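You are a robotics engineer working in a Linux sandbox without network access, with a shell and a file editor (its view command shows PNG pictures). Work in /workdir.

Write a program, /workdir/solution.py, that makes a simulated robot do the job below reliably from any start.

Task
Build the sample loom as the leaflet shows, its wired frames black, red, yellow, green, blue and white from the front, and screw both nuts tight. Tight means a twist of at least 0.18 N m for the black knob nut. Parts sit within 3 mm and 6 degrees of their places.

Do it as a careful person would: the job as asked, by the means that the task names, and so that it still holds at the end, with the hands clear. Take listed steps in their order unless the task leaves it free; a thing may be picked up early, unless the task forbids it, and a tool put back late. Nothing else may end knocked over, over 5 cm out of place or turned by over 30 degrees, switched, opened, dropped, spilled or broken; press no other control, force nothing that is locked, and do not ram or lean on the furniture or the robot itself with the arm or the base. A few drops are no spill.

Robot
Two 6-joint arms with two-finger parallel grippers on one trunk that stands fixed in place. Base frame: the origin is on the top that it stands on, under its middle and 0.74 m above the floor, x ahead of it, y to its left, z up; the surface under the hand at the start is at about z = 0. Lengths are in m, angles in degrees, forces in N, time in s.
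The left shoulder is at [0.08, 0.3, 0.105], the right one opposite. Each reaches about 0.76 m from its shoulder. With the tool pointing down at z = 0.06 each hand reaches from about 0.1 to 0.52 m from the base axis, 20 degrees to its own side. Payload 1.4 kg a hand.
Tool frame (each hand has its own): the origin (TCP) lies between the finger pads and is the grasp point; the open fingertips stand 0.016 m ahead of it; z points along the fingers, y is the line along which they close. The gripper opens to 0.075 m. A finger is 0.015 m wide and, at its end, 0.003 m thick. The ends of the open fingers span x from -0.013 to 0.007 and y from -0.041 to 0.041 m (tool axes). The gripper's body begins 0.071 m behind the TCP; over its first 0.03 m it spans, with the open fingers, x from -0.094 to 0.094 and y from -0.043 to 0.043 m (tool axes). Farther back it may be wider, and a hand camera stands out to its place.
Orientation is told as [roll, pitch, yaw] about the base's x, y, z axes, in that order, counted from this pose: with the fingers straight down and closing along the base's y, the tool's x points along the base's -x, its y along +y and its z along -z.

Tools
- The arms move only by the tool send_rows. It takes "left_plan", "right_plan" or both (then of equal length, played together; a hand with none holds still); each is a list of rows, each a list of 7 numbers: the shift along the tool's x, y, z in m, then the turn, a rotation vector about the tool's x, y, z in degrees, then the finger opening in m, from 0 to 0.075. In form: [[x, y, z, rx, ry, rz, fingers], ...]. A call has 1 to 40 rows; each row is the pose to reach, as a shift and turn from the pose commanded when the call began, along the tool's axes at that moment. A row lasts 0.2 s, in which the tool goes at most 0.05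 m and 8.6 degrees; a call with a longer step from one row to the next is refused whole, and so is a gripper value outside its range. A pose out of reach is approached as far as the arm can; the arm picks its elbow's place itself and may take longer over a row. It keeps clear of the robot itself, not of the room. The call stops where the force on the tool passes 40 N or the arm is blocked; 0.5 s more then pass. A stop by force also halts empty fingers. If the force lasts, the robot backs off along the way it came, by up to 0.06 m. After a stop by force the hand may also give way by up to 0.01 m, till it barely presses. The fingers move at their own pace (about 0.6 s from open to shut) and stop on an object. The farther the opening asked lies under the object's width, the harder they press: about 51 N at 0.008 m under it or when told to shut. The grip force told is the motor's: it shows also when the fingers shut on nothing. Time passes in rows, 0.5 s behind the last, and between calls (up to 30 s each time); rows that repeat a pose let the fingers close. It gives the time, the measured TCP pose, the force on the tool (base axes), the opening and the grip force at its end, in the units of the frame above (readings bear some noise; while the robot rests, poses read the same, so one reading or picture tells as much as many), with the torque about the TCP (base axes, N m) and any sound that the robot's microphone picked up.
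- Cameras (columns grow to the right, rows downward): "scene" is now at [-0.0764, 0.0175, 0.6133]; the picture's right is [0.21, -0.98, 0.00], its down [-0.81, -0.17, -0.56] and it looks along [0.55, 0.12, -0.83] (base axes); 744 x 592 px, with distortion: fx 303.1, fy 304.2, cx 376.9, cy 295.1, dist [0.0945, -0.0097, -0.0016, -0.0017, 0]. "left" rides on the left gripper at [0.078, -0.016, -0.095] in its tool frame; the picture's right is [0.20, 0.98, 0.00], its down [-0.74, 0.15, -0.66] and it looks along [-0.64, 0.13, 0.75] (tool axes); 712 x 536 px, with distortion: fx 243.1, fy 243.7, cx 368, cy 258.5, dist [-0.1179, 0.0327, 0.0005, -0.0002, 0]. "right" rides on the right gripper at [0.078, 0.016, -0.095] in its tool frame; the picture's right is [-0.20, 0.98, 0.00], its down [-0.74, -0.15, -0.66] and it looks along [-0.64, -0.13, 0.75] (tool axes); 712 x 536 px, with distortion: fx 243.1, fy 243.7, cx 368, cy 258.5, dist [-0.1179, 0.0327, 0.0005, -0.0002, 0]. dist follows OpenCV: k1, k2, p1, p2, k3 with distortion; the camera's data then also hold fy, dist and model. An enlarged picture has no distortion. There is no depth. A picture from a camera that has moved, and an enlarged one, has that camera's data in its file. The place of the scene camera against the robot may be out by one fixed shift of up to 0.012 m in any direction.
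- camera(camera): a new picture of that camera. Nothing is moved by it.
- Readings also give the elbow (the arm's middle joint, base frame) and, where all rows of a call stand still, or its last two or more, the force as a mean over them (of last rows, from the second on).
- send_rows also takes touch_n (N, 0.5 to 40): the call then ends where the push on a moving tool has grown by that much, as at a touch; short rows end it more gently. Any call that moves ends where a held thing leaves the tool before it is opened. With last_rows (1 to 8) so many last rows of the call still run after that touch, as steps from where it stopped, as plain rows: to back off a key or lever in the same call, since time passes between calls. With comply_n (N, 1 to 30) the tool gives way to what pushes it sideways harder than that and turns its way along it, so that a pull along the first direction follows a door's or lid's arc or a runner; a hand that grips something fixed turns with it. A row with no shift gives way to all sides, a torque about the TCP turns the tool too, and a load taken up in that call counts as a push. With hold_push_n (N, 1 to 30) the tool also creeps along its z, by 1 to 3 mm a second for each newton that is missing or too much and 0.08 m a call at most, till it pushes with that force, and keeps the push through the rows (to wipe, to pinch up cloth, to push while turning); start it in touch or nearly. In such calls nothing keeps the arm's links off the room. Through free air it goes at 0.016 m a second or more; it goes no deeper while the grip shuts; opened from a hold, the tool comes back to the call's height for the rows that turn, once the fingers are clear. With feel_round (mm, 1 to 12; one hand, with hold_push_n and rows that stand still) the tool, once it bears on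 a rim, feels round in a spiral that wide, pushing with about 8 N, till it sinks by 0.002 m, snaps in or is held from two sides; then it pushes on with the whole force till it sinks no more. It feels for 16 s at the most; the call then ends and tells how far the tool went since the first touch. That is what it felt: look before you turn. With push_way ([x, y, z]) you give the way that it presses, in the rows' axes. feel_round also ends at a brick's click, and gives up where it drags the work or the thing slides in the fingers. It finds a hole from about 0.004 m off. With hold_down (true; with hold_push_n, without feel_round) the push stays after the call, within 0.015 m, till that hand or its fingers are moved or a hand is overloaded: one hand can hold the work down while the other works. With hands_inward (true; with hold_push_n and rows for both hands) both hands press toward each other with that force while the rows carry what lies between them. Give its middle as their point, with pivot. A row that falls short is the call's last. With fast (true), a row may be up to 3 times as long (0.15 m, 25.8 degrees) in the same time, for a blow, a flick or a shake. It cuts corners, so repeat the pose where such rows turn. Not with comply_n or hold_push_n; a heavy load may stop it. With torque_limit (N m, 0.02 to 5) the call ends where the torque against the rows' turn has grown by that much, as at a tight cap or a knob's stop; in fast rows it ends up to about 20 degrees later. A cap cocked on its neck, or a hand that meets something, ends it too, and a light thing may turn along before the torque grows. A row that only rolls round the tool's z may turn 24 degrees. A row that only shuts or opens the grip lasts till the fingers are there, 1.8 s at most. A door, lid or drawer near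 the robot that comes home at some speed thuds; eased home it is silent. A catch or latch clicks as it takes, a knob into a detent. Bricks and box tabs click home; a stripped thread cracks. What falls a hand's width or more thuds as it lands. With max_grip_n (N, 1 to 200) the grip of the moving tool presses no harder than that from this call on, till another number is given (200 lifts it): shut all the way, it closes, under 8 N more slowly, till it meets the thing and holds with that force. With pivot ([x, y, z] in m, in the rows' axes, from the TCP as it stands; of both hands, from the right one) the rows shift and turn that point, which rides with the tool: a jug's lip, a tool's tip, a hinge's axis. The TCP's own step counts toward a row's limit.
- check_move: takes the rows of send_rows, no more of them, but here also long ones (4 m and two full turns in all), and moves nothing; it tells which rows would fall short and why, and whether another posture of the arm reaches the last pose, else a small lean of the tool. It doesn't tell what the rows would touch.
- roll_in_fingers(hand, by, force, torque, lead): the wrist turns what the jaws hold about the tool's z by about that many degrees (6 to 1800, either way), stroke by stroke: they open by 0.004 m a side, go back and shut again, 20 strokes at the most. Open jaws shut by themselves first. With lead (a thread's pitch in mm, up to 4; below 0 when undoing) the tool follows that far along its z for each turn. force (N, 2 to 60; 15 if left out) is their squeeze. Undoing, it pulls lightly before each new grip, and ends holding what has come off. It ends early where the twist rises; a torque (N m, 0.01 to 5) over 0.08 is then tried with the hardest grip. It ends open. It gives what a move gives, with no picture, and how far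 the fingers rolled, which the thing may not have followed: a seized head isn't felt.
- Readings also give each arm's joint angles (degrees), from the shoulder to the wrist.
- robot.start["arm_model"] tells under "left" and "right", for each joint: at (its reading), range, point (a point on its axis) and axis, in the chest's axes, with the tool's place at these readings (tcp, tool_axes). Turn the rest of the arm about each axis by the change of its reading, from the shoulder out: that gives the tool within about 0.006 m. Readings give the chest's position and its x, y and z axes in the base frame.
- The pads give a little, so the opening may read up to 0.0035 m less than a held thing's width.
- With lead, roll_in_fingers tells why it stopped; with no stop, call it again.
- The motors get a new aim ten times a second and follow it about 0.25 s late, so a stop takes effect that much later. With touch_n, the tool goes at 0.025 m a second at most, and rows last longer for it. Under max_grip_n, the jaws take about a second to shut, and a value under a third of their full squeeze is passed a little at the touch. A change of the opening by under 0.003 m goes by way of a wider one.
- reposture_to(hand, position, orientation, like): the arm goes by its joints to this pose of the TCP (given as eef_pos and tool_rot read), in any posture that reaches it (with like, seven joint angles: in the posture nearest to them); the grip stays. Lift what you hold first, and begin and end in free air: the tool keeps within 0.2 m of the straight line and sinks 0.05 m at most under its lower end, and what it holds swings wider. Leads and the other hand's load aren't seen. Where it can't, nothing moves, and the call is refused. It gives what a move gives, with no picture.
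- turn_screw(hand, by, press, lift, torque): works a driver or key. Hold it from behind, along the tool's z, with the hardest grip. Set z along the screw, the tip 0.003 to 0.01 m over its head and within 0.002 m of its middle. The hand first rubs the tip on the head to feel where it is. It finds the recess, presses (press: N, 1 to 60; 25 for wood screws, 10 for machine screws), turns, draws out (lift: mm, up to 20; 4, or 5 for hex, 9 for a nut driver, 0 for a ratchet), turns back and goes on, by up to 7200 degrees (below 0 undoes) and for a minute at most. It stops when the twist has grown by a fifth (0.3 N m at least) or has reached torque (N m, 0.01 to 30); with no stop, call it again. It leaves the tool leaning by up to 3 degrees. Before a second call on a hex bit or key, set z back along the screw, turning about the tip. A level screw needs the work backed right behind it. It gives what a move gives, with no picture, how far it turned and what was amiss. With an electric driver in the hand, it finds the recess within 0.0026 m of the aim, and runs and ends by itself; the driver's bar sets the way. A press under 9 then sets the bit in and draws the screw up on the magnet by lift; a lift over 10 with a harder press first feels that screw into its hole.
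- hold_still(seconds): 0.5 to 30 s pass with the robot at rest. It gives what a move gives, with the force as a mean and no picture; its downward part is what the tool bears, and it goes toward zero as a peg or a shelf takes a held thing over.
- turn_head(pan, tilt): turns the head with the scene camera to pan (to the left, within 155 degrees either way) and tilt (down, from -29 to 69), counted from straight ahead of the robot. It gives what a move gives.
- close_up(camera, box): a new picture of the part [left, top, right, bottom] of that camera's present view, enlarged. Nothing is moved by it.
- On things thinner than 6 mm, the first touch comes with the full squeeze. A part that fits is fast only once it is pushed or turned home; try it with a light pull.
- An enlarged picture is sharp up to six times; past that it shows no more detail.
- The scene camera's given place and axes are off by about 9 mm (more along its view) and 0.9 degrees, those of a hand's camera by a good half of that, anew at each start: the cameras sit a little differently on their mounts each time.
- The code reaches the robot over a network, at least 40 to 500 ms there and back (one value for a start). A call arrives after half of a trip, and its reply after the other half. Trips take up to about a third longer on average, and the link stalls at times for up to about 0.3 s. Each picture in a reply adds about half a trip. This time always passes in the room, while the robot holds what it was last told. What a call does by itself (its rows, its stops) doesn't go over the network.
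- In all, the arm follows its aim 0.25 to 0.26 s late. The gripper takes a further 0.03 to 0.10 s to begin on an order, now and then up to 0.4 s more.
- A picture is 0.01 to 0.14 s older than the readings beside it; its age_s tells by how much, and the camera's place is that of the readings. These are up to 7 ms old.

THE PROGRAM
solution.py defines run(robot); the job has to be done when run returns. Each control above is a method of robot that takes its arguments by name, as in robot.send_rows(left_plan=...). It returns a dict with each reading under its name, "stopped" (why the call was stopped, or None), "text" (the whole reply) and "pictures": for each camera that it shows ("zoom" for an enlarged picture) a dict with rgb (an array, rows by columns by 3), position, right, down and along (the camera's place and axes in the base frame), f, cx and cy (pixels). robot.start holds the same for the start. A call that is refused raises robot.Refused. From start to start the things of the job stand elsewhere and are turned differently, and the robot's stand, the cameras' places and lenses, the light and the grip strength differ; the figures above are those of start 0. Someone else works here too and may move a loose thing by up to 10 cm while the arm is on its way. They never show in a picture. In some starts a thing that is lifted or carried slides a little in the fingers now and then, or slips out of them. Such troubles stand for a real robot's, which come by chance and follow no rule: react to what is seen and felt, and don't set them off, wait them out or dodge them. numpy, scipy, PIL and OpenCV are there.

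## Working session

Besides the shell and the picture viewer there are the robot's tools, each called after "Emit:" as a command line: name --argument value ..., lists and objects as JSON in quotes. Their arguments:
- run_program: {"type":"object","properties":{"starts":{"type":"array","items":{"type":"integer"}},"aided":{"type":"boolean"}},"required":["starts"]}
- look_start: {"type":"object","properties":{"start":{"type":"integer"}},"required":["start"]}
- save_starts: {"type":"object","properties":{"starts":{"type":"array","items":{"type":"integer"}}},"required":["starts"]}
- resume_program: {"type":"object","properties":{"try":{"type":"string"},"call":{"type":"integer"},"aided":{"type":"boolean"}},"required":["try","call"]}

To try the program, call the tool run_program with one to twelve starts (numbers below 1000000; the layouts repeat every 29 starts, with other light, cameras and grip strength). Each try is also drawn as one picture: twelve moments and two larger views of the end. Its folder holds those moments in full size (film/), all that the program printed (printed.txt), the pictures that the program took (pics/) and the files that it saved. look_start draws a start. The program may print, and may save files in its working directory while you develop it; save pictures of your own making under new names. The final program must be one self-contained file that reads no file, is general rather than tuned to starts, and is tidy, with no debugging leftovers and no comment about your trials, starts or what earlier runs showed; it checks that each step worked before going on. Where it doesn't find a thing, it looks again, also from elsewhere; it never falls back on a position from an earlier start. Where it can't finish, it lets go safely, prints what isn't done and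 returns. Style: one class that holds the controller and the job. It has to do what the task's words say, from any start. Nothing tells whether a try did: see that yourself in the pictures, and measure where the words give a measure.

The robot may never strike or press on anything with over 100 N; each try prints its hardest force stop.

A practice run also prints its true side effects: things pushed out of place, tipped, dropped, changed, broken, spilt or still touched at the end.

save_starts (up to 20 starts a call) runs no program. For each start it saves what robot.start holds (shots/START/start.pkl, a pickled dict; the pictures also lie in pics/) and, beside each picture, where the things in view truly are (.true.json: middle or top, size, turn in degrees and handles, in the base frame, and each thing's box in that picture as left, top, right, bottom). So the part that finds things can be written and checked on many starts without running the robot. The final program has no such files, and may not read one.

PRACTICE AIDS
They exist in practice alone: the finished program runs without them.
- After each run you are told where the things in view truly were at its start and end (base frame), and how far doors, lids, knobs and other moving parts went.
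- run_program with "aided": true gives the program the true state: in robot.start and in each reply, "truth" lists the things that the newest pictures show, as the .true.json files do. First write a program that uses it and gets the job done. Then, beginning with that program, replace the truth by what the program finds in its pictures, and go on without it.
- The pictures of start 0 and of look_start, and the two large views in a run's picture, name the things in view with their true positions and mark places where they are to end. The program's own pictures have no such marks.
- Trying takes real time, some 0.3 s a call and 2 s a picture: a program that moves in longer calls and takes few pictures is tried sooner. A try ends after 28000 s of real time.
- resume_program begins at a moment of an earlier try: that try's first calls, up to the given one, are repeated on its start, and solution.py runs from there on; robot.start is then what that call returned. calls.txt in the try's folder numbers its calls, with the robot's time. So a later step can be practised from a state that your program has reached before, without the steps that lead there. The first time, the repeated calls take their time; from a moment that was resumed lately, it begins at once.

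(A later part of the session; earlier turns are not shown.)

```bash
cd /workdir; ls; ls src dev; wc -l src/*.py; cat dev/build.py; cat dev/dv.py; cat solution.py
```

```text
dev
pics
runs
shots
solution.py
src
start0
dev:
__pycache__
a.png
a1.png
a2.png
b.png
ba.py
build.py
dims.pkl
dl.py
dv.py
f1.py
f2.py
f3.py
f4.py
f5.py
fing.pkl
g1.py
g2.py
g3.py
h1.py
h2.py
k0.py
lib.py
m0.png
m1.py
m12.png
m18.png
m2.py
m24.png
m3.py
m4.py
m6.png
mont.py
p1.py
p2.py
p3.py
pm.py
reach.py
s1.py
s2.py
summ.py
t1.py
vt.py

src:
a_geometry.py
b_solids.py
c_kit.py
d_vision.py
e_search.py
f1_grips.py
f2_paths.py
g_robot.py
h_look.py
i_plan.py
j_job.py
  192 src/a_geometry.py
  123 src/b_solids.py
  167 src/c_kit.py
  253 src/d_vision.py
   93 src/e_search.py
   53 src/f1_grips.py
   70 src/f2_paths.py
  307 src/g_robot.py
  121 src/h_look.py
   63 src/i_plan.py
  170 src/j_job.py
 1612 total
import glob,sys
src=''.join(open(f).read() for f in sorted(glob.glob('/workdir/src/*.py')))
open('/workdir/dev/lib.py','w').write(src)
"""development wrapper"""
import sys; sys.path.insert(0,'/workdir/dev')
import pickle, time, os, json
from lib import *
import lib
from PIL import Image
np.set_printoptions(precision=2,suppress=True,linewidth=170)
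U=np.r_[[1000]*3,[1/DEG]*3]
def draw(shot,targets,scenery,up=1,bright=1.):
    m=visible_edges(shot,targets,scenery,1,most=3000)
    im=cv2.resize(np.clip(shot.image*bright,0,255).astype('u1'),None,fx=up,fy=up,interpolation=cv2.INTER_CUBIC)
    for i,b in enumerate(targets):
        if not (m.owner==i).any(): continue
        for u in pixels(shot,carry(place_of(b),m.local[m.owner==i])):
            x,y=np.round((u+.5)*up-.5).astype(int); im[y:y+1+(up>1),x:x+1+(up>1)]=[(0,255,255),(255,0,255),(0,255,0),(255,255,0)][i%4]
    return im
def mont(ims,cols,out='/workdir/dev/a.png',f=1):
    w=max(i.shape[1] for i in ims);h=max(i.shape[0] for i in ims)
    W=np.zeros((h*((len(ims)+cols-1)//cols),w*cols,3),'u1')
    for k,i in enumerate(ims): W[(k//cols)*h:(k//cols)*h+i.shape[0],(k%cols)*w:(k%cols)*w+i.shape[1]]=i
    if f!=1: W=cv2.resize(W,None,fx=f,fy=f,interpolation=cv2.INTER_AREA)
    Image.fromarray(W).save(out)
def truth(s):
    th={}
    for c in ['scene','left','right']:
        for t in json.load(open(f'/workdir/shots/{s%29}/pics/000_{c}.true.json'))['things']: th[(t['name'],tuple(t['centre']))]=t
    out=[]
    for t in th.values():
        n=t['name'];c=np.array(t['centre']);y=t['yaw']
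        k={'loom base':'base','loom side frame':'side','cross bar':'bar','top rail':'rail','black knob nut':'nut','purple warp beam':'warp','bare cloth beam':'cloth'}.get(n,n.split()[0])
        if k in('base','side') or 'heddle' in n or 'reed' in n or 'raddle' in n: c[2]=t['foot_top_z'][0]
        T=pose(c,rot('z',y+90))
        if k=='base' and T[0,0]<0: T=T@pose(R=rot('z',180))
        out.append((k,T))
    y=[T for k,T in out if k=='yellow'][0]
    out+=[('rack',pose((y[0,3]+.0875,y[1,3],0))),('stand',pose((.355,y[1,3]+.59,0))),('leaflet',pose((y[0,3]+.0875+.103,y[1,3]+.353,0)))]
    return out
def start_number(): return int(os.getcwd().split('start')[-1].split('_')[0])
import sys; sys.path.insert(0,'/workdir/dev')
from dv import *
def run(robot):
    b=LoomBuilder(robot);out={'start':{k:v for k,v in robot.start.items()},'views':[]}
    th=truth(start_number())
    b.things+=[make_body(k,T,b.kit[k]) for k,T in th]
    cu=robot.close_up;last={}
    class W:
        def __getattr__(s,n): return getattr(robot,n)
        def close_up(s,**k): last['r']=cu(**k);return last['r']
    b.robot=W()
    def keep(tag,shot): out['views'].append((tag,dict(b.reply),dict(last['r']),[a.way.copy() for a in b.arms]))
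    try:
        for a in b.arms: b.park(a); pass
        keep('wide',b.photograph(b.head,np.array([[x,y,0] for x in(.1,.7) for y in(-.4,.75)])))
        for y in(-.2,.17,.54):
            keep('tile',b.photograph(b.head,np.array([[x,y+d,z] for x,z in((.03,0),(.7,0.03)) for d in(-.27,.27)]),0))
        base=th[0][1]
        for a in b.arms:
            b.take_up(a)
            d=base[:2,3]-FOOT[a.hand][:2];yaw=np.degrees(np.arctan2(d[1],d[0]))
            T=tool_pose(np.r_[base[:2,3]-unit(d)*.15,.21],yaw,10)
            b.travel(a,b.postures(a,T));print(a.hand,gap(T,a.tool.T)*U)
            keep(a.hand,b.photograph(a.camera,carry(base,b.kit['base'].corners),25))
    finally: pickle.dump(out,open('out.pkl','wb'))
```

```bash
cd /workdir; cat src/a_geometry.py src/b_solids.py src/c_kit.py
```

```text
"""Builds the sample loom with two soft arms, by looking at every step.

The parts are known as solids. Their edges are fitted to the cameras' pictures, which tells where
they are and where each hand truly is; the hands then close the gap that is seen.
Lengths are in metres and angles in degrees, but the drawings of the parts are in millimetres.
"""
import itertools
from types import SimpleNamespace

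import cv2
import numpy as np
from scipy.optimize import linear_sum_assignment
from scipy.spatial.transform import Rotation

MM = 0.001
DEG = np.pi / 180


# ---------------------------------------------------------------- poses

def rot(axis, angle):
    """Rotation about 'x', 'y' or 'z'; angle may be an array."""
    angle = np.asarray(angle, float) * DEG
    k = 'xyz'.index(axis)
    i, j = (k + 1) % 3, (k + 2) % 3
    R = np.zeros(angle.shape + (3, 3))
    R[..., k, k] = 1
    R[..., i, i] = R[..., j, j] = np.cos(angle)
    R[..., j, i] = np.sin(angle)
    R[..., i, j] = -np.sin(angle)
    return R


def pose(place=(0, 0, 0), R=np.eye(3)):
    place, R = np.asarray(place, float), np.asarray(R, float)
    T = np.zeros(np.broadcast_shapes(place.shape[:-1], R.shape[:-2]) + (4, 4))
    T[..., :3, :3], T[..., :3, 3], T[..., 3, 3] = R, place, 1
    return T


def inverse(T):
    R = np.swapaxes(T[..., :3, :3], -1, -2)
    return pose(-(R @ T[..., :3, 3:])[..., 0], R)


def carry(T, points):
    """Points of a body in the frame that the body's pose T is told in."""
    return points @ np.swapaxes(T[..., :3, :3], -1, -2) + T[..., None, :3, 3]


def nudge(step):
    """The pose for a shift and a rotation vector (radians)."""
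    step = np.asarray(step, float)
    return pose(step[..., :3], Rotation.from_rotvec(step[..., 3:]).as_matrix())


def gap(A, B):
    """The shift and rotation vector (radians), in A's axes, that lead from A to B."""
    D = inverse(A) @ B
    return np.concatenate([D[..., :3, 3], Rotation.from_matrix(D[..., :3, :3]).as_rotvec()], -1)


def adjoint(T):
    """Turns a small shift and turn, told in the axes of a frame at T, into the axes that T is told in."""
    R = T[:3, :3]
    return np.block([[R, np.cross(T[:3, 3], R.T).T], [np.zeros((3, 3)), R]])


def between(A, B, shares):
    return A @ nudge(np.outer(shares, gap(A, B)))


def raised(T, height):
    return pose((0, 0, height)) @ T


def heading(T):
    return np.arctan2(T[1, 0], T[0, 0]) / DEG


def unit(v):
    return v / np.maximum(np.linalg.norm(v, axis=-1, keepdims=True), 1e-12)


def facing(place, target):
    """A pose at a place whose z axis points at the target."""
    z = unit(target - place)
    x = unit(np.cross([0.01, 0.02, 1], z))
    return pose(place, np.stack([x, np.cross(z, x), z], -1))


def sizes(shift, turn):
    """Six figures for a pose, from millimetres and degrees given for each axis or for all three."""
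    return np.r_[np.ones(3) * shift * MM, np.ones(3) * turn * DEG]


def spread(shift, turn):
    return np.diag(sizes(shift, turn) ** 2)


def offset(x=0.0, y=0.0, z=0.0, roll=0.0, pitch=0.0, yaw=0.0):
    """A pose from millimetres and degrees."""
    return pose(np.array([x, y, z]) * MM, rot('z', yaw) @ rot('y', pitch) @ rot('x', roll))


# ---------------------------------------------------------------- the arm

SIDE = {'left': 1, 'right': -1}
DOWN = np.diag([-1.0, 1.0, -1.0])
FOOT = {hand: np.array([0.06, 0.3 * side, 0]) for hand, side in SIDE.items()}
SHOULDER = np.array([0.02, 0, 0.105])
UPPER_ARM = np.array([0, 0, 0.264])
FOREARM = np.array([0.245, 0, 0.06])
WRIST = np.array([0, 0, -0.074])
TOOL = np.array([0.044, 0, 0.1663])
OPEN = 0.075
FOREARM_BALLS = np.array([(0, 0, z, 0.045) for z in (0, 0.06, 0.12, 0.18, 0.25)])
HAND_MIDDLE = np.array([[-0.035, 0, -0.1]])
BEND = np.arctan2(FOREARM[2], FOREARM[0]) / DEG
JOINT_LOW = np.array([-148, -88, BEND + 12, -88, -88, -118])
JOINT_HIGH = np.array([148, 118, 175, 88, 88, 118])
JOINT_PLAY = np.array([0.2, 0.7, 0.55, 0.55, 0.4, 0.4])
STOP_SCATTER = np.array([0.06, 0.12, 0.12, 0.1, 0.08, 0.08])


def read_pose(reply, hand):
    turn = Rotation.from_euler('xyz', reply[hand + '_tool_rot'], degrees=True)
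    return pose(reply[hand + '_eef_pos'], turn.as_matrix() @ DOWN)


def tool_pose(place, yaw=0.0, tilt=0.0):
    """The tool over a place; a positive tilt swings the fingers away from the hand's camera."""
    return pose(place, rot('z', yaw) @ rot('y', -np.asarray(tilt, float)) @ DOWN)


def arm_chain(hand, q):
    """Points on the six joint axes, those axes and the tool's pose at the joint angles q."""
    q = np.moveaxis(np.asarray(q, float), -1, 0)
    swing = rot('z', q[0])
    upper = swing @ rot('y', q[1])
    fore = swing @ rot('y', q[1] + q[2] - 90)
    wrist = swing @ rot('y', q[1] + q[2] + q[3] - 180)
    hand_axes = wrist @ rot('x', q[4])
    R = hand_axes @ rot('z', q[5]) @ DOWN
    shoulder = FOOT[hand] + swing @ SHOULDER
    elbow = shoulder + upper @ UPPER_ARM
    knuckle = elbow + fore @ FOREARM
    centre = knuckle + wrist @ WRIST
    points = np.stack([FOOT[hand] + 0 * centre, shoulder, elbow, knuckle, centre, centre], -2)
    axes = np.stack([swing[..., 2], *[swing[..., 1]] * 3, wrist[..., 0], hand_axes[..., 2]], -2)
    return points, axes, pose(centre + R @ TOOL, R)


def forward(hand, q):
    return arm_chain(hand, q)[2]


def jacobian(hand, q):
    """The tool's shift and turn, in its own axes, for each radian of each joint."""
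    points, axes, T = arm_chain(hand, q)
    return np.hstack([np.cross(axes, T[:3, 3] - points) @ T[:3, :3], axes @ T[:3, :3]]).T


def joint_angles(hand, T):
    """Joint angles, elbow up, for tool poses; the arm is stretched toward those out of reach."""
    centre = T[..., :3, 3] - T[..., :3, :3] @ TOOL - FOOT[hand]
    swing = np.arctan2(centre[..., 1], centre[..., 0]) / DEG
    R = rot('z', -swing) @ T[..., :3, :3] @ DOWN
    pitch = np.arctan2(R[..., 0, 2], R[..., 2, 2])
    lean = -np.arcsin(np.clip(R[..., 1, 2], -1, 1))
    roll = np.arctan2(R[..., 1, 0], R[..., 1, 1])
    out = np.hypot(centre[..., 0], centre[..., 1]) - WRIST[2] * np.sin(pitch) - SHOULDER[0]
    up = centre[..., 2] - WRIST[2] * np.cos(pitch) - SHOULDER[2]
    a, b = np.linalg.norm(UPPER_ARM), np.linalg.norm(FOREARM)
    elbow = np.arccos(np.clip((out ** 2 + up ** 2 - a * a - b * b) / (2 * a * b), -1, 1))
    q2 = (np.arctan2(out, up) - np.arctan2(b * np.sin(elbow), a + b * np.cos(elbow))) / DEG
    q3 = elbow / DEG + BEND
    return np.stack([swing, q2, q3, pitch / DEG + 180 - q2 - q3, lean / DEG, roll / DEG], -1)


def weight_on_joints(hand, q):
    """About how hard the arm's own weight twists each joint, in kilogram metres."""
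    points, axes, T = arm_chain(hand, q)
    masses = [(3, 1.0, points[..., 2, :]), (4, 0.9, points[..., 3, :]), (6, 1.0, carry(T, HAND_MIDDLE)[..., 0, :])]
    return sum(mass * (np.arange(6) < joints) * np.cross(place[..., None, :] - points, axes)[..., 2]
               for joints, mass, place in masses)


def leeway(q):
    """Degrees left to the nearest end of a joint's range; below zero the pose is out of reach."""
    return np.minimum(q - JOINT_LOW, JOINT_HIGH - q).min(-1)


# ---------------------------------------------------------------- solids

COLOURS = {
    'table': (140, 100, 55), 'cherry': (145, 90, 48), 'pine': (235, 178, 98), 'steel': (200, 175, 135),
    'post': (160, 118, 78), 'label': (200, 70, 52), 'hole': (45, 33, 22), 'knob': (68, 60, 47),
    'finger': (85, 74, 58), 'purple': (140, 100, 105), 'white': (235, 205, 158), 'blue': (72, 88, 115),
    'green': (82, 120, 60), 'yellow': (250, 180, 42), 'red': (178, 62, 48), 'black': (68, 60, 47),
    'paper': (255, 240, 200), 'any': (141, 101, 56)}
MATERIALS = list(COLOURS)
CONVEX, CONCAVE, ROUND = range(3)


def prism(outline, axis, low, high, material, bevel=0.0, radius=0.0):
    """A convex outline drawn out along an axis; with a radius it stands for a cylinder."""
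    k = 'xyz'.index(axis)
    ends = [np.insert(np.asarray(outline, float), k, end, axis=1) * MM for end in (low, high)]
    return loft(*ends, material, bevel, radius)


def loft(first, second, material, bevel=0.0, radius=0.0):
    """The convex solid between two outlines: its planes, and its edges with the faces they join."""
    middle = (first.mean(0) + second.mean(0)) / 2
    ahead = np.roll(first, -1, 0)
    normals = [np.cross(ahead - first, second - first)]
    normals += [np.cross(end[1] - end[0], end[2] - end[0])[None] for end in (first, second)]
    anchors = np.vstack([first, first[:1], second[:1]])
    normals = unit(np.vstack(normals))
    normals *= np.sign(((anchors - middle) * normals).sum(1))[:, None]
    edges = []
    for i in range(len(first)):
        edges.append((first[i - 1], first[i], normals[:-2][i - 1], normals[-2], bevel * MM, CONVEX))
        edges.append((second[i - 1], second[i], normals[:-2][i - 1], normals[-1], bevel * MM, CONVEX))
        if not radius:
            edges.append((first[i], second[i], normals[:-2][i - 1], normals[i], bevel * MM, CONVEX))
    if radius:
        a, b = first.mean(0), second.mean(0)
        edges += [(*ends, normals[0], normals[0], radius * MM, ROUND) for ends in ((a, b), (b, a))]
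    return SimpleNamespace(normals=normals, offsets=(normals * anchors).sum(1), edges=edges,
                           corners=np.vstack([first, second]), material=MATERIALS.index(material))


def box(x, y, z, material, bevel=0.0):
    """Each extent is a pair of ends, or one number for a half width about zero."""
    x, y, z = [(-e, e) if np.isscalar(e) else e for e in (x, y, z)]
    return prism([(x[0], y[0]), (x[1], y[0]), (x[1], y[1]), (x[0], y[1])], 'z', *z, material, bevel)


def polygon(centre, radius, sides):
    turn = (np.arange(sides) + 0.5) * 2 * np.pi / sides
    return np.add(centre, np.c_[np.cos(turn), np.sin(turn)] * radius / np.cos(np.pi / sides))


def cylinder(centre, radius, axis, low, high, material, bevel=0.0, sides=16):
    return prism(polygon(centre, radius, sides), axis, low, high, material, bevel, radius)


def depth_outside(shape, points):
    """How far points lie outside a shape, or a little less; below zero they are inside."""
    beyond = points.astype('f4') @ shape.normals.T - shape.offsets
    return np.maximum.reduceat(beyond, shape.starts, axis=-1).min(-1)


def make_shape(solids, spacing=2.0):
    """Joins solids into one shape, with sample points along the edges that remain on its outside."""
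    counts = [len(s.offsets) for s in solids]
    corners = np.vstack([s.corners for s in solids])
    shape = SimpleNamespace(
        normals=np.vstack([s.normals for s in solids]).astype('f4'),
        offsets=np.concatenate([s.offsets for s in solids]).astype('f4'),
        starts=np.cumsum([0] + counts[:-1]), owner=np.repeat(np.arange(len(solids)), counts),
        materials=np.array([s.material for s in solids]), corners=corners,
        low=corners.min(0), high=corners.max(0))
    a, b, n1, n2, radius, kind = map(np.array, zip(*[e for s in solids for e in s.edges]))
    length = np.linalg.norm(b - a, axis=1)
    number = np.maximum(1, np.round(length / (spacing * MM))).astype(int)
    edge = np.repeat(np.arange(len(a)), number)
    share = np.concatenate([(np.arange(n) + 0.5) / n for n in number])
    points = a[edge] + (b - a)[edge] * share[:, None]
    n1, n2, radius, kind = n1[edge], n2[edge], radius[edge], kind[edge]
    skew = (n1 * n2).sum(1, keepdims=True)
    off1, off2 = unit(n1 - skew * n2), unit(n2 - skew * n1)
    covered1, covered2, buried = [depth_outside(shape, points + 0.04 * MM * way) < 0
                                  for way in (n1 - off2, n2 - off1, unit(n1 + n2))]
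    concave = (covered1 != covered2) & buried
    keep = (kind == ROUND) | concave | ~(covered1 | covered2 | buried)
    concave &= kind != ROUND
    n1, n2 = [np.where((concave & covered)[:, None], -n, n) for covered, n in ((covered1, n1), (covered2, n2))]
    radius, kind = np.where(concave, 0, radius), np.where(concave, CONCAVE, kind)
    inset = np.where(kind == CONVEX, radius, 0)[:, None] * (n1 + n2) / np.maximum(1 + skew, 0.2)
    shape.edges = SimpleNamespace(
        points=(points - inset)[keep], along=unit(b - a)[edge][keep], n1=n1[keep], n2=n2[keep],
        radius=radius[keep], kind=kind[keep], number=edge[keep], share=share[keep],
        length=(length / number)[edge][keep], slack=(np.where(kind == ROUND, 0.04, 0.6) * radius + 0.15 * MM)[keep])
    return shape


def cast(origin, rays, bodies):
    """Where rays first meet the bodies (shape, pose) or the table: distance, material, normal, body."""
    distance = np.where(rays[:, 2] < 0, -origin[2] / np.minimum(rays[:, 2], -1e-6), 9.0)
    material, met = np.zeros(len(rays), int), np.full(len(rays), -1)
    normal = np.tile([0.0, 0.0, 1.0], (len(rays), 1))
    for index, (shape, T) in enumerate(bodies):
        start, ways = (origin - T[:3, 3]) @ T[:3, :3], rays @ T[:3, :3] + 1e-12
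        slabs = (np.stack([shape.low, shape.high]) - start)[:, None] / ways
        near, far = slabs.min(0).max(1), slabs.max(0).min(1)
        which = np.flatnonzero((near <= far) & (far > 0) & (near < distance))
        if not len(which):
            continue
        slope = ways[which].astype('f4') @ shape.normals.T + np.float32(1e-12)
        reach = (shape.offsets - shape.normals @ start.astype('f4')) / slope
        entries = np.where(slope < 0, reach, -9)
        enter = np.maximum.reduceat(entries, shape.starts, axis=1)
        leave = np.minimum.reduceat(np.where(slope < 0, 9, reach), shape.starts, axis=1)
        enter[(enter > leave) | (enter < 0)] = 99
        solid, first = enter.argmin(1), enter.min(1)
        hit = first < distance[which]
        which, solid = which[hit], solid[hit]
        plane = np.where(shape.owner == solid[:, None], entries[hit], -99).argmax(1)
        distance[which], material[which], met[which] = first[hit], shape.materials[solid], index
        normal[which] = shape.normals[plane] @ T[:3, :3].T
    return distance, material, normal, met



# ---------------------------------------------------------------- the kit and the hands, in millimetres

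FRAMES = ('black', 'red', 'yellow', 'green', 'blue', 'white')
SLOTS = (-42, -24, -8, 8, 24, 42)
RACK_SLOTS = np.arange(6) * 35 - 87.5
STAND_SLOTS = (-26, 26)
GROOVE, STUD = 71, 101
BOTH = (1, -1)


def draw_base():
    solids = [box(137, 115, (0, 16), 'cherry', 2), box((-132.5, -112), 40, (16, 16.1), 'label')]
    for side in BOTH:
        y, post = side * GROOVE, (0, side * STUD)
        solids += [box(124.5, (y + s * 6.5, y + s * 14.3), (16, 26), 'cherry') for s in BOTH]
        solids += [box((s * 124.5, s * 132.7), (y - 14.3, y + 14.3), (16, 26), 'cherry') for s in BOTH]
        solids += [cylinder(post, 8.5, 'z', 16, 131.2, 'post'), cylinder(post, 8.5, 'z', 131.2, 131.3, 'steel'),
                   cylinder(post, 3.8, 'z', 131.3, 155, 'steel', 0.4, 12)]
    return solids


def draw_side():
    def column(a, b, top, chamfer=(0, 0)):
        right = [(b, top - 1.7), (b - 1.7, top)] if chamfer[1] else [(b, top)]
        left = [(a + 1.7, top), (a, top - 1.7)] if chamfer[0] else [(a, top)]
        return np.array([(a, 0), (b, 0), *right, *left])

    tooth = (1, 1)
    half = [column(4.65, 11.35, 30), column(11.35, 20.65, 115, tooth), column(20.65, 27.35, 30),
            column(27.35, 38.65, 115, tooth), column(38.65, 45.35, 30), column(45.35, 56, 82, tooth),
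            column(56, 74.7, 52, (0, 1)), column(74.7, 85.3, 30), column(85.3, 106.7, 64, tooth),
            column(106.7, 115.3, 48), column(115.3, 124, 64, tooth)]
    outlines = [column(-4.65, 4.65, 115, tooth)] + [outline * [s, 1] for outline in half for s in BOTH]
    return [prism(outline, 'y', -6, 6, 'pine', 0.2) for outline in outlines]


def draw_frame(colour):
    solids = [box(3, 54, (0, 10), colour, 0.6), box(3, 54, (52, 62), colour, 0.6), box(3, 11, (62, 82), colour, 0.6)]
    for s in BOTH:
        solids += [box(5, (s * 54, s * 64), (0, 62), colour, 0.8), box(3, (s * 64, s * 81), (0, 62), colour, 0.6)]
    return solids


def draw_beam(material, radius):
    solids = [cylinder((0, 0), radius, 'y', -54, 54, material)]
    for s in BOTH:
        solids += [prism(polygon((0, 0), 16, 8), 'y', s * 54, s * 62.3, 'cherry'),
                   cylinder((0, 0), 4.5, 'y', s * 62.3, s * 82.6, 'steel', sides=12)]
    return solids


def draw_rack():
    ends = np.c_[np.r_[-103.4, RACK_SLOTS + 3.5], np.r_[RACK_SLOTS - 3.5, 103.4]]
    return [box(103.4, 79, (0, 6), 'cherry', 0.8)] + [
        box(x, (s * 67, s * 79), (6, 26), 'cherry', 0.8) for x in ends for s in BOTH]


def draw_full_rack():
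    solids = draw_rack()
    for x in RACK_SLOTS:
        solids += [box((x - 3, x + 3), y, z, 'any', 0.6) for y, z in (
            (54, (6, 16)), (54, (58, 68)), (11, (68, 88)), ((-81, -54), (6, 68)), ((54, 81), (6, 68)))]
    return solids


def draw_stand():
    return [box(89.5, 44, (0, 6), 'cherry', 0.8)] + [
        box((s * 70, s * 89.5), y, (6, 26), 'cherry', 0.8) for y in ((-44, -33), (-19, 19), (33, 44)) for s in BOTH]


def make_kind(solids, hull, rest=0.0):
    """A shape with the boxes that enclose it and the height of its origin when it rests on the table."""
    shape = make_shape(solids)
    ends = np.array([[(-e, e) if np.isscalar(e) else sorted(e) for e in extents] for extents in hull]) * MM
    shape.middles, shape.halves, shape.rest = ends.mean(2), np.diff(ends)[..., 0] / 2, rest * MM
    grids = [np.array(list(itertools.product(*[np.linspace(a, b, int((b - a) / 0.012) + 2) for a, b in extents])))
             for extents in ends]
    shape.balls = np.pad(np.vstack(grids), ((0, 0), (0, 1)))
    return shape


def make_kit():
    frame_hull = [(3, 81, (0, 62)), (3, 11, (62, 82))] + [(5, (s * 54, s * 64), (0, 62)) for s in BOTH]
    beam_ends = [(17, (s * 54, s * 62.3), 16) for s in BOTH] + [(5, 83, 5)]
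    kit = {colour: make_kind(draw_frame(colour), frame_hull) for colour in FRAMES}
    kit['base'] = make_kind(draw_base(), [(137, 115, (0, 16))] + [extents for s in BOTH for extents in (
        (133, (s * 56, s * 86), (16, 26)), (8.5, (s * 92.5, s * 109.5), (16, 131)), (4, (s * 97, s * 105), (131, 155)))])
    kit['side'] = make_kind(draw_side(), [(124, 6, (0, 52)), (56, 6, (52, 82)), (38.7, 6, (82, 115))] + [
        ((s * 85, s * 124), 6, (52, 64)) for s in BOTH], 3)
    kit['bar'] = make_kind([box(8, 64, 8, 'pine', 1.4)] + [box(4, (s * 64, s * 81), 4, 'pine', 0.3) for s in BOTH],
                           [(8, 64, 8), (4, 81, 4)], 8)
    kit['cloth'] = make_kind(draw_beam('cherry', 11.3), [(11, 54, 11)] + beam_ends, 16)
    kit['warp'] = make_kind(draw_beam('purple', 14), [(14, 54, 14)] + beam_ends, 16)
    kit['rail'] = make_kind([box(20, 115, 6, 'cherry')] + [
        cylinder((0, s * STUD), 4.75, 'z', 6, 6.1, 'hole', sides=20) for s in BOTH], [(20, 115, 6)], 6)
    kit['nut'] = make_kind([cylinder((0, 0), 15, 'z', -8, 7.5, 'knob', 0.8, 32),
                            cylinder((0, 0), 4.3, 'z', 7.5, 7.6, 'hole')], [(14, 7, 8), (7, 14, 8), (11, 11, 8)], 8)
    kit['rack'] = make_kind(draw_rack(), [(104, 79, (0, 6))] + [(104, (s * 67, s * 79), (6, 26)) for s in BOTH])
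    kit['full rack'] = make_kind(draw_full_rack(), [(104, 81, (0, 68))])
    kit['stand'] = make_kind(draw_stand(), [(90, 44, (0, 6))] + [((s * 70, s * 90), 44, (6, 26)) for s in BOTH])
    kit['leaflet'] = make_kind([prism([(0, 3), (1, 3), (149.5, 260), (148.5, 260)], 'y', -210, 210, 'paper')],
                               [((x, 150), 212, (0, (x + 15) * 1.75)) for x in range(0, 150, 15)])
    pole = [np.insert(polygon((x, 0), 22, 8), 2, z, axis=1) * MM for x, z in ((0, 10), (-100, 450))]
    kit['mast'] = make_kind([cylinder((0, 0), 52, 'z', 0, 10, 'finger'), loft(*pole, 'finger')],
                            [(48, 48, (0, 12)), (34, 34, (12, 70)), ((-70, 16), 28, (70, 200)), ((-140, -12), 28, (200, 600))])
    kit['foot'] = make_kind([box(36, 100, (0, 8), 'finger'), cylinder((0, 0), 38, 'z', 8, 140, 'finger')],
                            [(38, 100, (0, 10)), (48, 48, (10, 160))])
    kit['limb'] = make_kind([cylinder((0, 0), 38, 'z', -30, 215, 'paper', sides=8), box(50, 58, (215, 335), 'finger')],
                            [(42, 42, (-30, 215)), (55, 60, (215, 335))])
    kit['palm'] = make_kind([box((-94, 15), 50, (-101, -66), 'finger'), cylinder((-44, 0), 34, 'z', -260, -101, 'finger')],
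                            [((-94, 100), 55, (-260, 16))])
    for hand, side in itertools.product(SIDE, BOTH):
        kit[hand, side] = make_shape(draw_finger(side, side == SIDE[hand]))
    return kit


FINGER_LEVELS = (16, 2.5, -14.4, -46, -59)


def finger_section(z, wide):
    """A finger's far edge, near edge and thickness at a level of the tool's z; one of each pair is the wider."""
    far = np.interp(-z, (-16, -2.5, 100), (-3.9, -16.5, -89.3) if wide else (-3.9, -15.2, -70.5))
    return far, 6.1 + (0.08 if wide else 0.11) * (16 - z), np.interp(-z, (-16, 14.4, 46, 59), (3.4, 6.5, 16.1, 19.8))


def draw_finger(side, wide):
    rings = []
    for z in FINGER_LEVELS:
        far, near, thick = finger_section(z, wide)
        rings.append(np.array([(far, 0, z), (near, 0, z), (near, side * thick, z), (far, side * thick, z)]) * MM)
    return [loft(a, b, 'finger', 0.3) for a, b in zip(rings, rings[1:])]


def hand_balls(mount, opening):
    """Balls (centre, radius) that fill the fingers, and others that fill the gripper's body and its camera."""
    half, fingers = opening / MM / 2, []
    for z in (14.5, 9, 3, -5, -14, -24, -35, -47, -58):
        far, near, thick = finger_section(z, True)
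        for x in np.linspace(far + thick / 4, near - thick / 4, int((near - far) / (thick + 2)) + 2):
            fingers += [(x, s * (half + thick / 2), z, thick / 2) for s in BOTH]
    breadth = max(43, half + 20) - 11
    housing = [(x, y, -78, 12) for x in np.linspace(-83, 2, 7) for y in np.linspace(-breadth, breadth, 6)]
    housing += [(-44, 0, -112, 42), (-44, 0, -145, 38), (-44, 0, -180, 48), (-85, 0, -105, 20)]
    camera = mount[:3, 3] / MM - 12 * mount[:3, 2]
    housing += [(*camera, 20)] + [(*place, 9) for place in np.linspace(camera, (-15, 0, -135), 7)]
    return np.array(fingers) * MM, np.array(housing) * MM


def clearance(tools, balls, obstacles, table=True):
    """The least gap between the balls, carried by each tool pose, and the obstacles (shape, pose)."""
    points, radii = carry(tools, balls[:, :3]).astype('f4'), balls[:, 3].astype('f4')
    least = (points[..., 2] - radii).min(-1) if table else np.full(len(tools), 1.0, 'f4')
    low, high = points.min(1) - 0.06, points.max(1) + 0.06
    for shape, T in obstacles:
        middles, extents = carry(T, shape.middles), shape.halves @ np.abs(T[:3, :3].T)
        near = ((low[:, None] < middles + extents) & (high[:, None] > middles - extents)).all(-1)
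        which = np.flatnonzero(near.any(1))
        if not len(which):
            continue
        local = T[:3, :3].T.astype('f4') @ np.swapaxes(points[which] - T[:3, 3].astype('f4'), 1, 2)
        for middle, half in zip(shape.middles[near.any(0)].astype('f4'), shape.halves[near.any(0)].astype('f4')):
            beyond = np.abs(local - middle[:, None]) - half[:, None]
            distance = np.sqrt((np.maximum(beyond, 0) ** 2).sum(1)) + np.minimum(beyond.max(1), 0)
            least[which] = np.minimum(least[which], (distance - radii).min(1))
    return least
```

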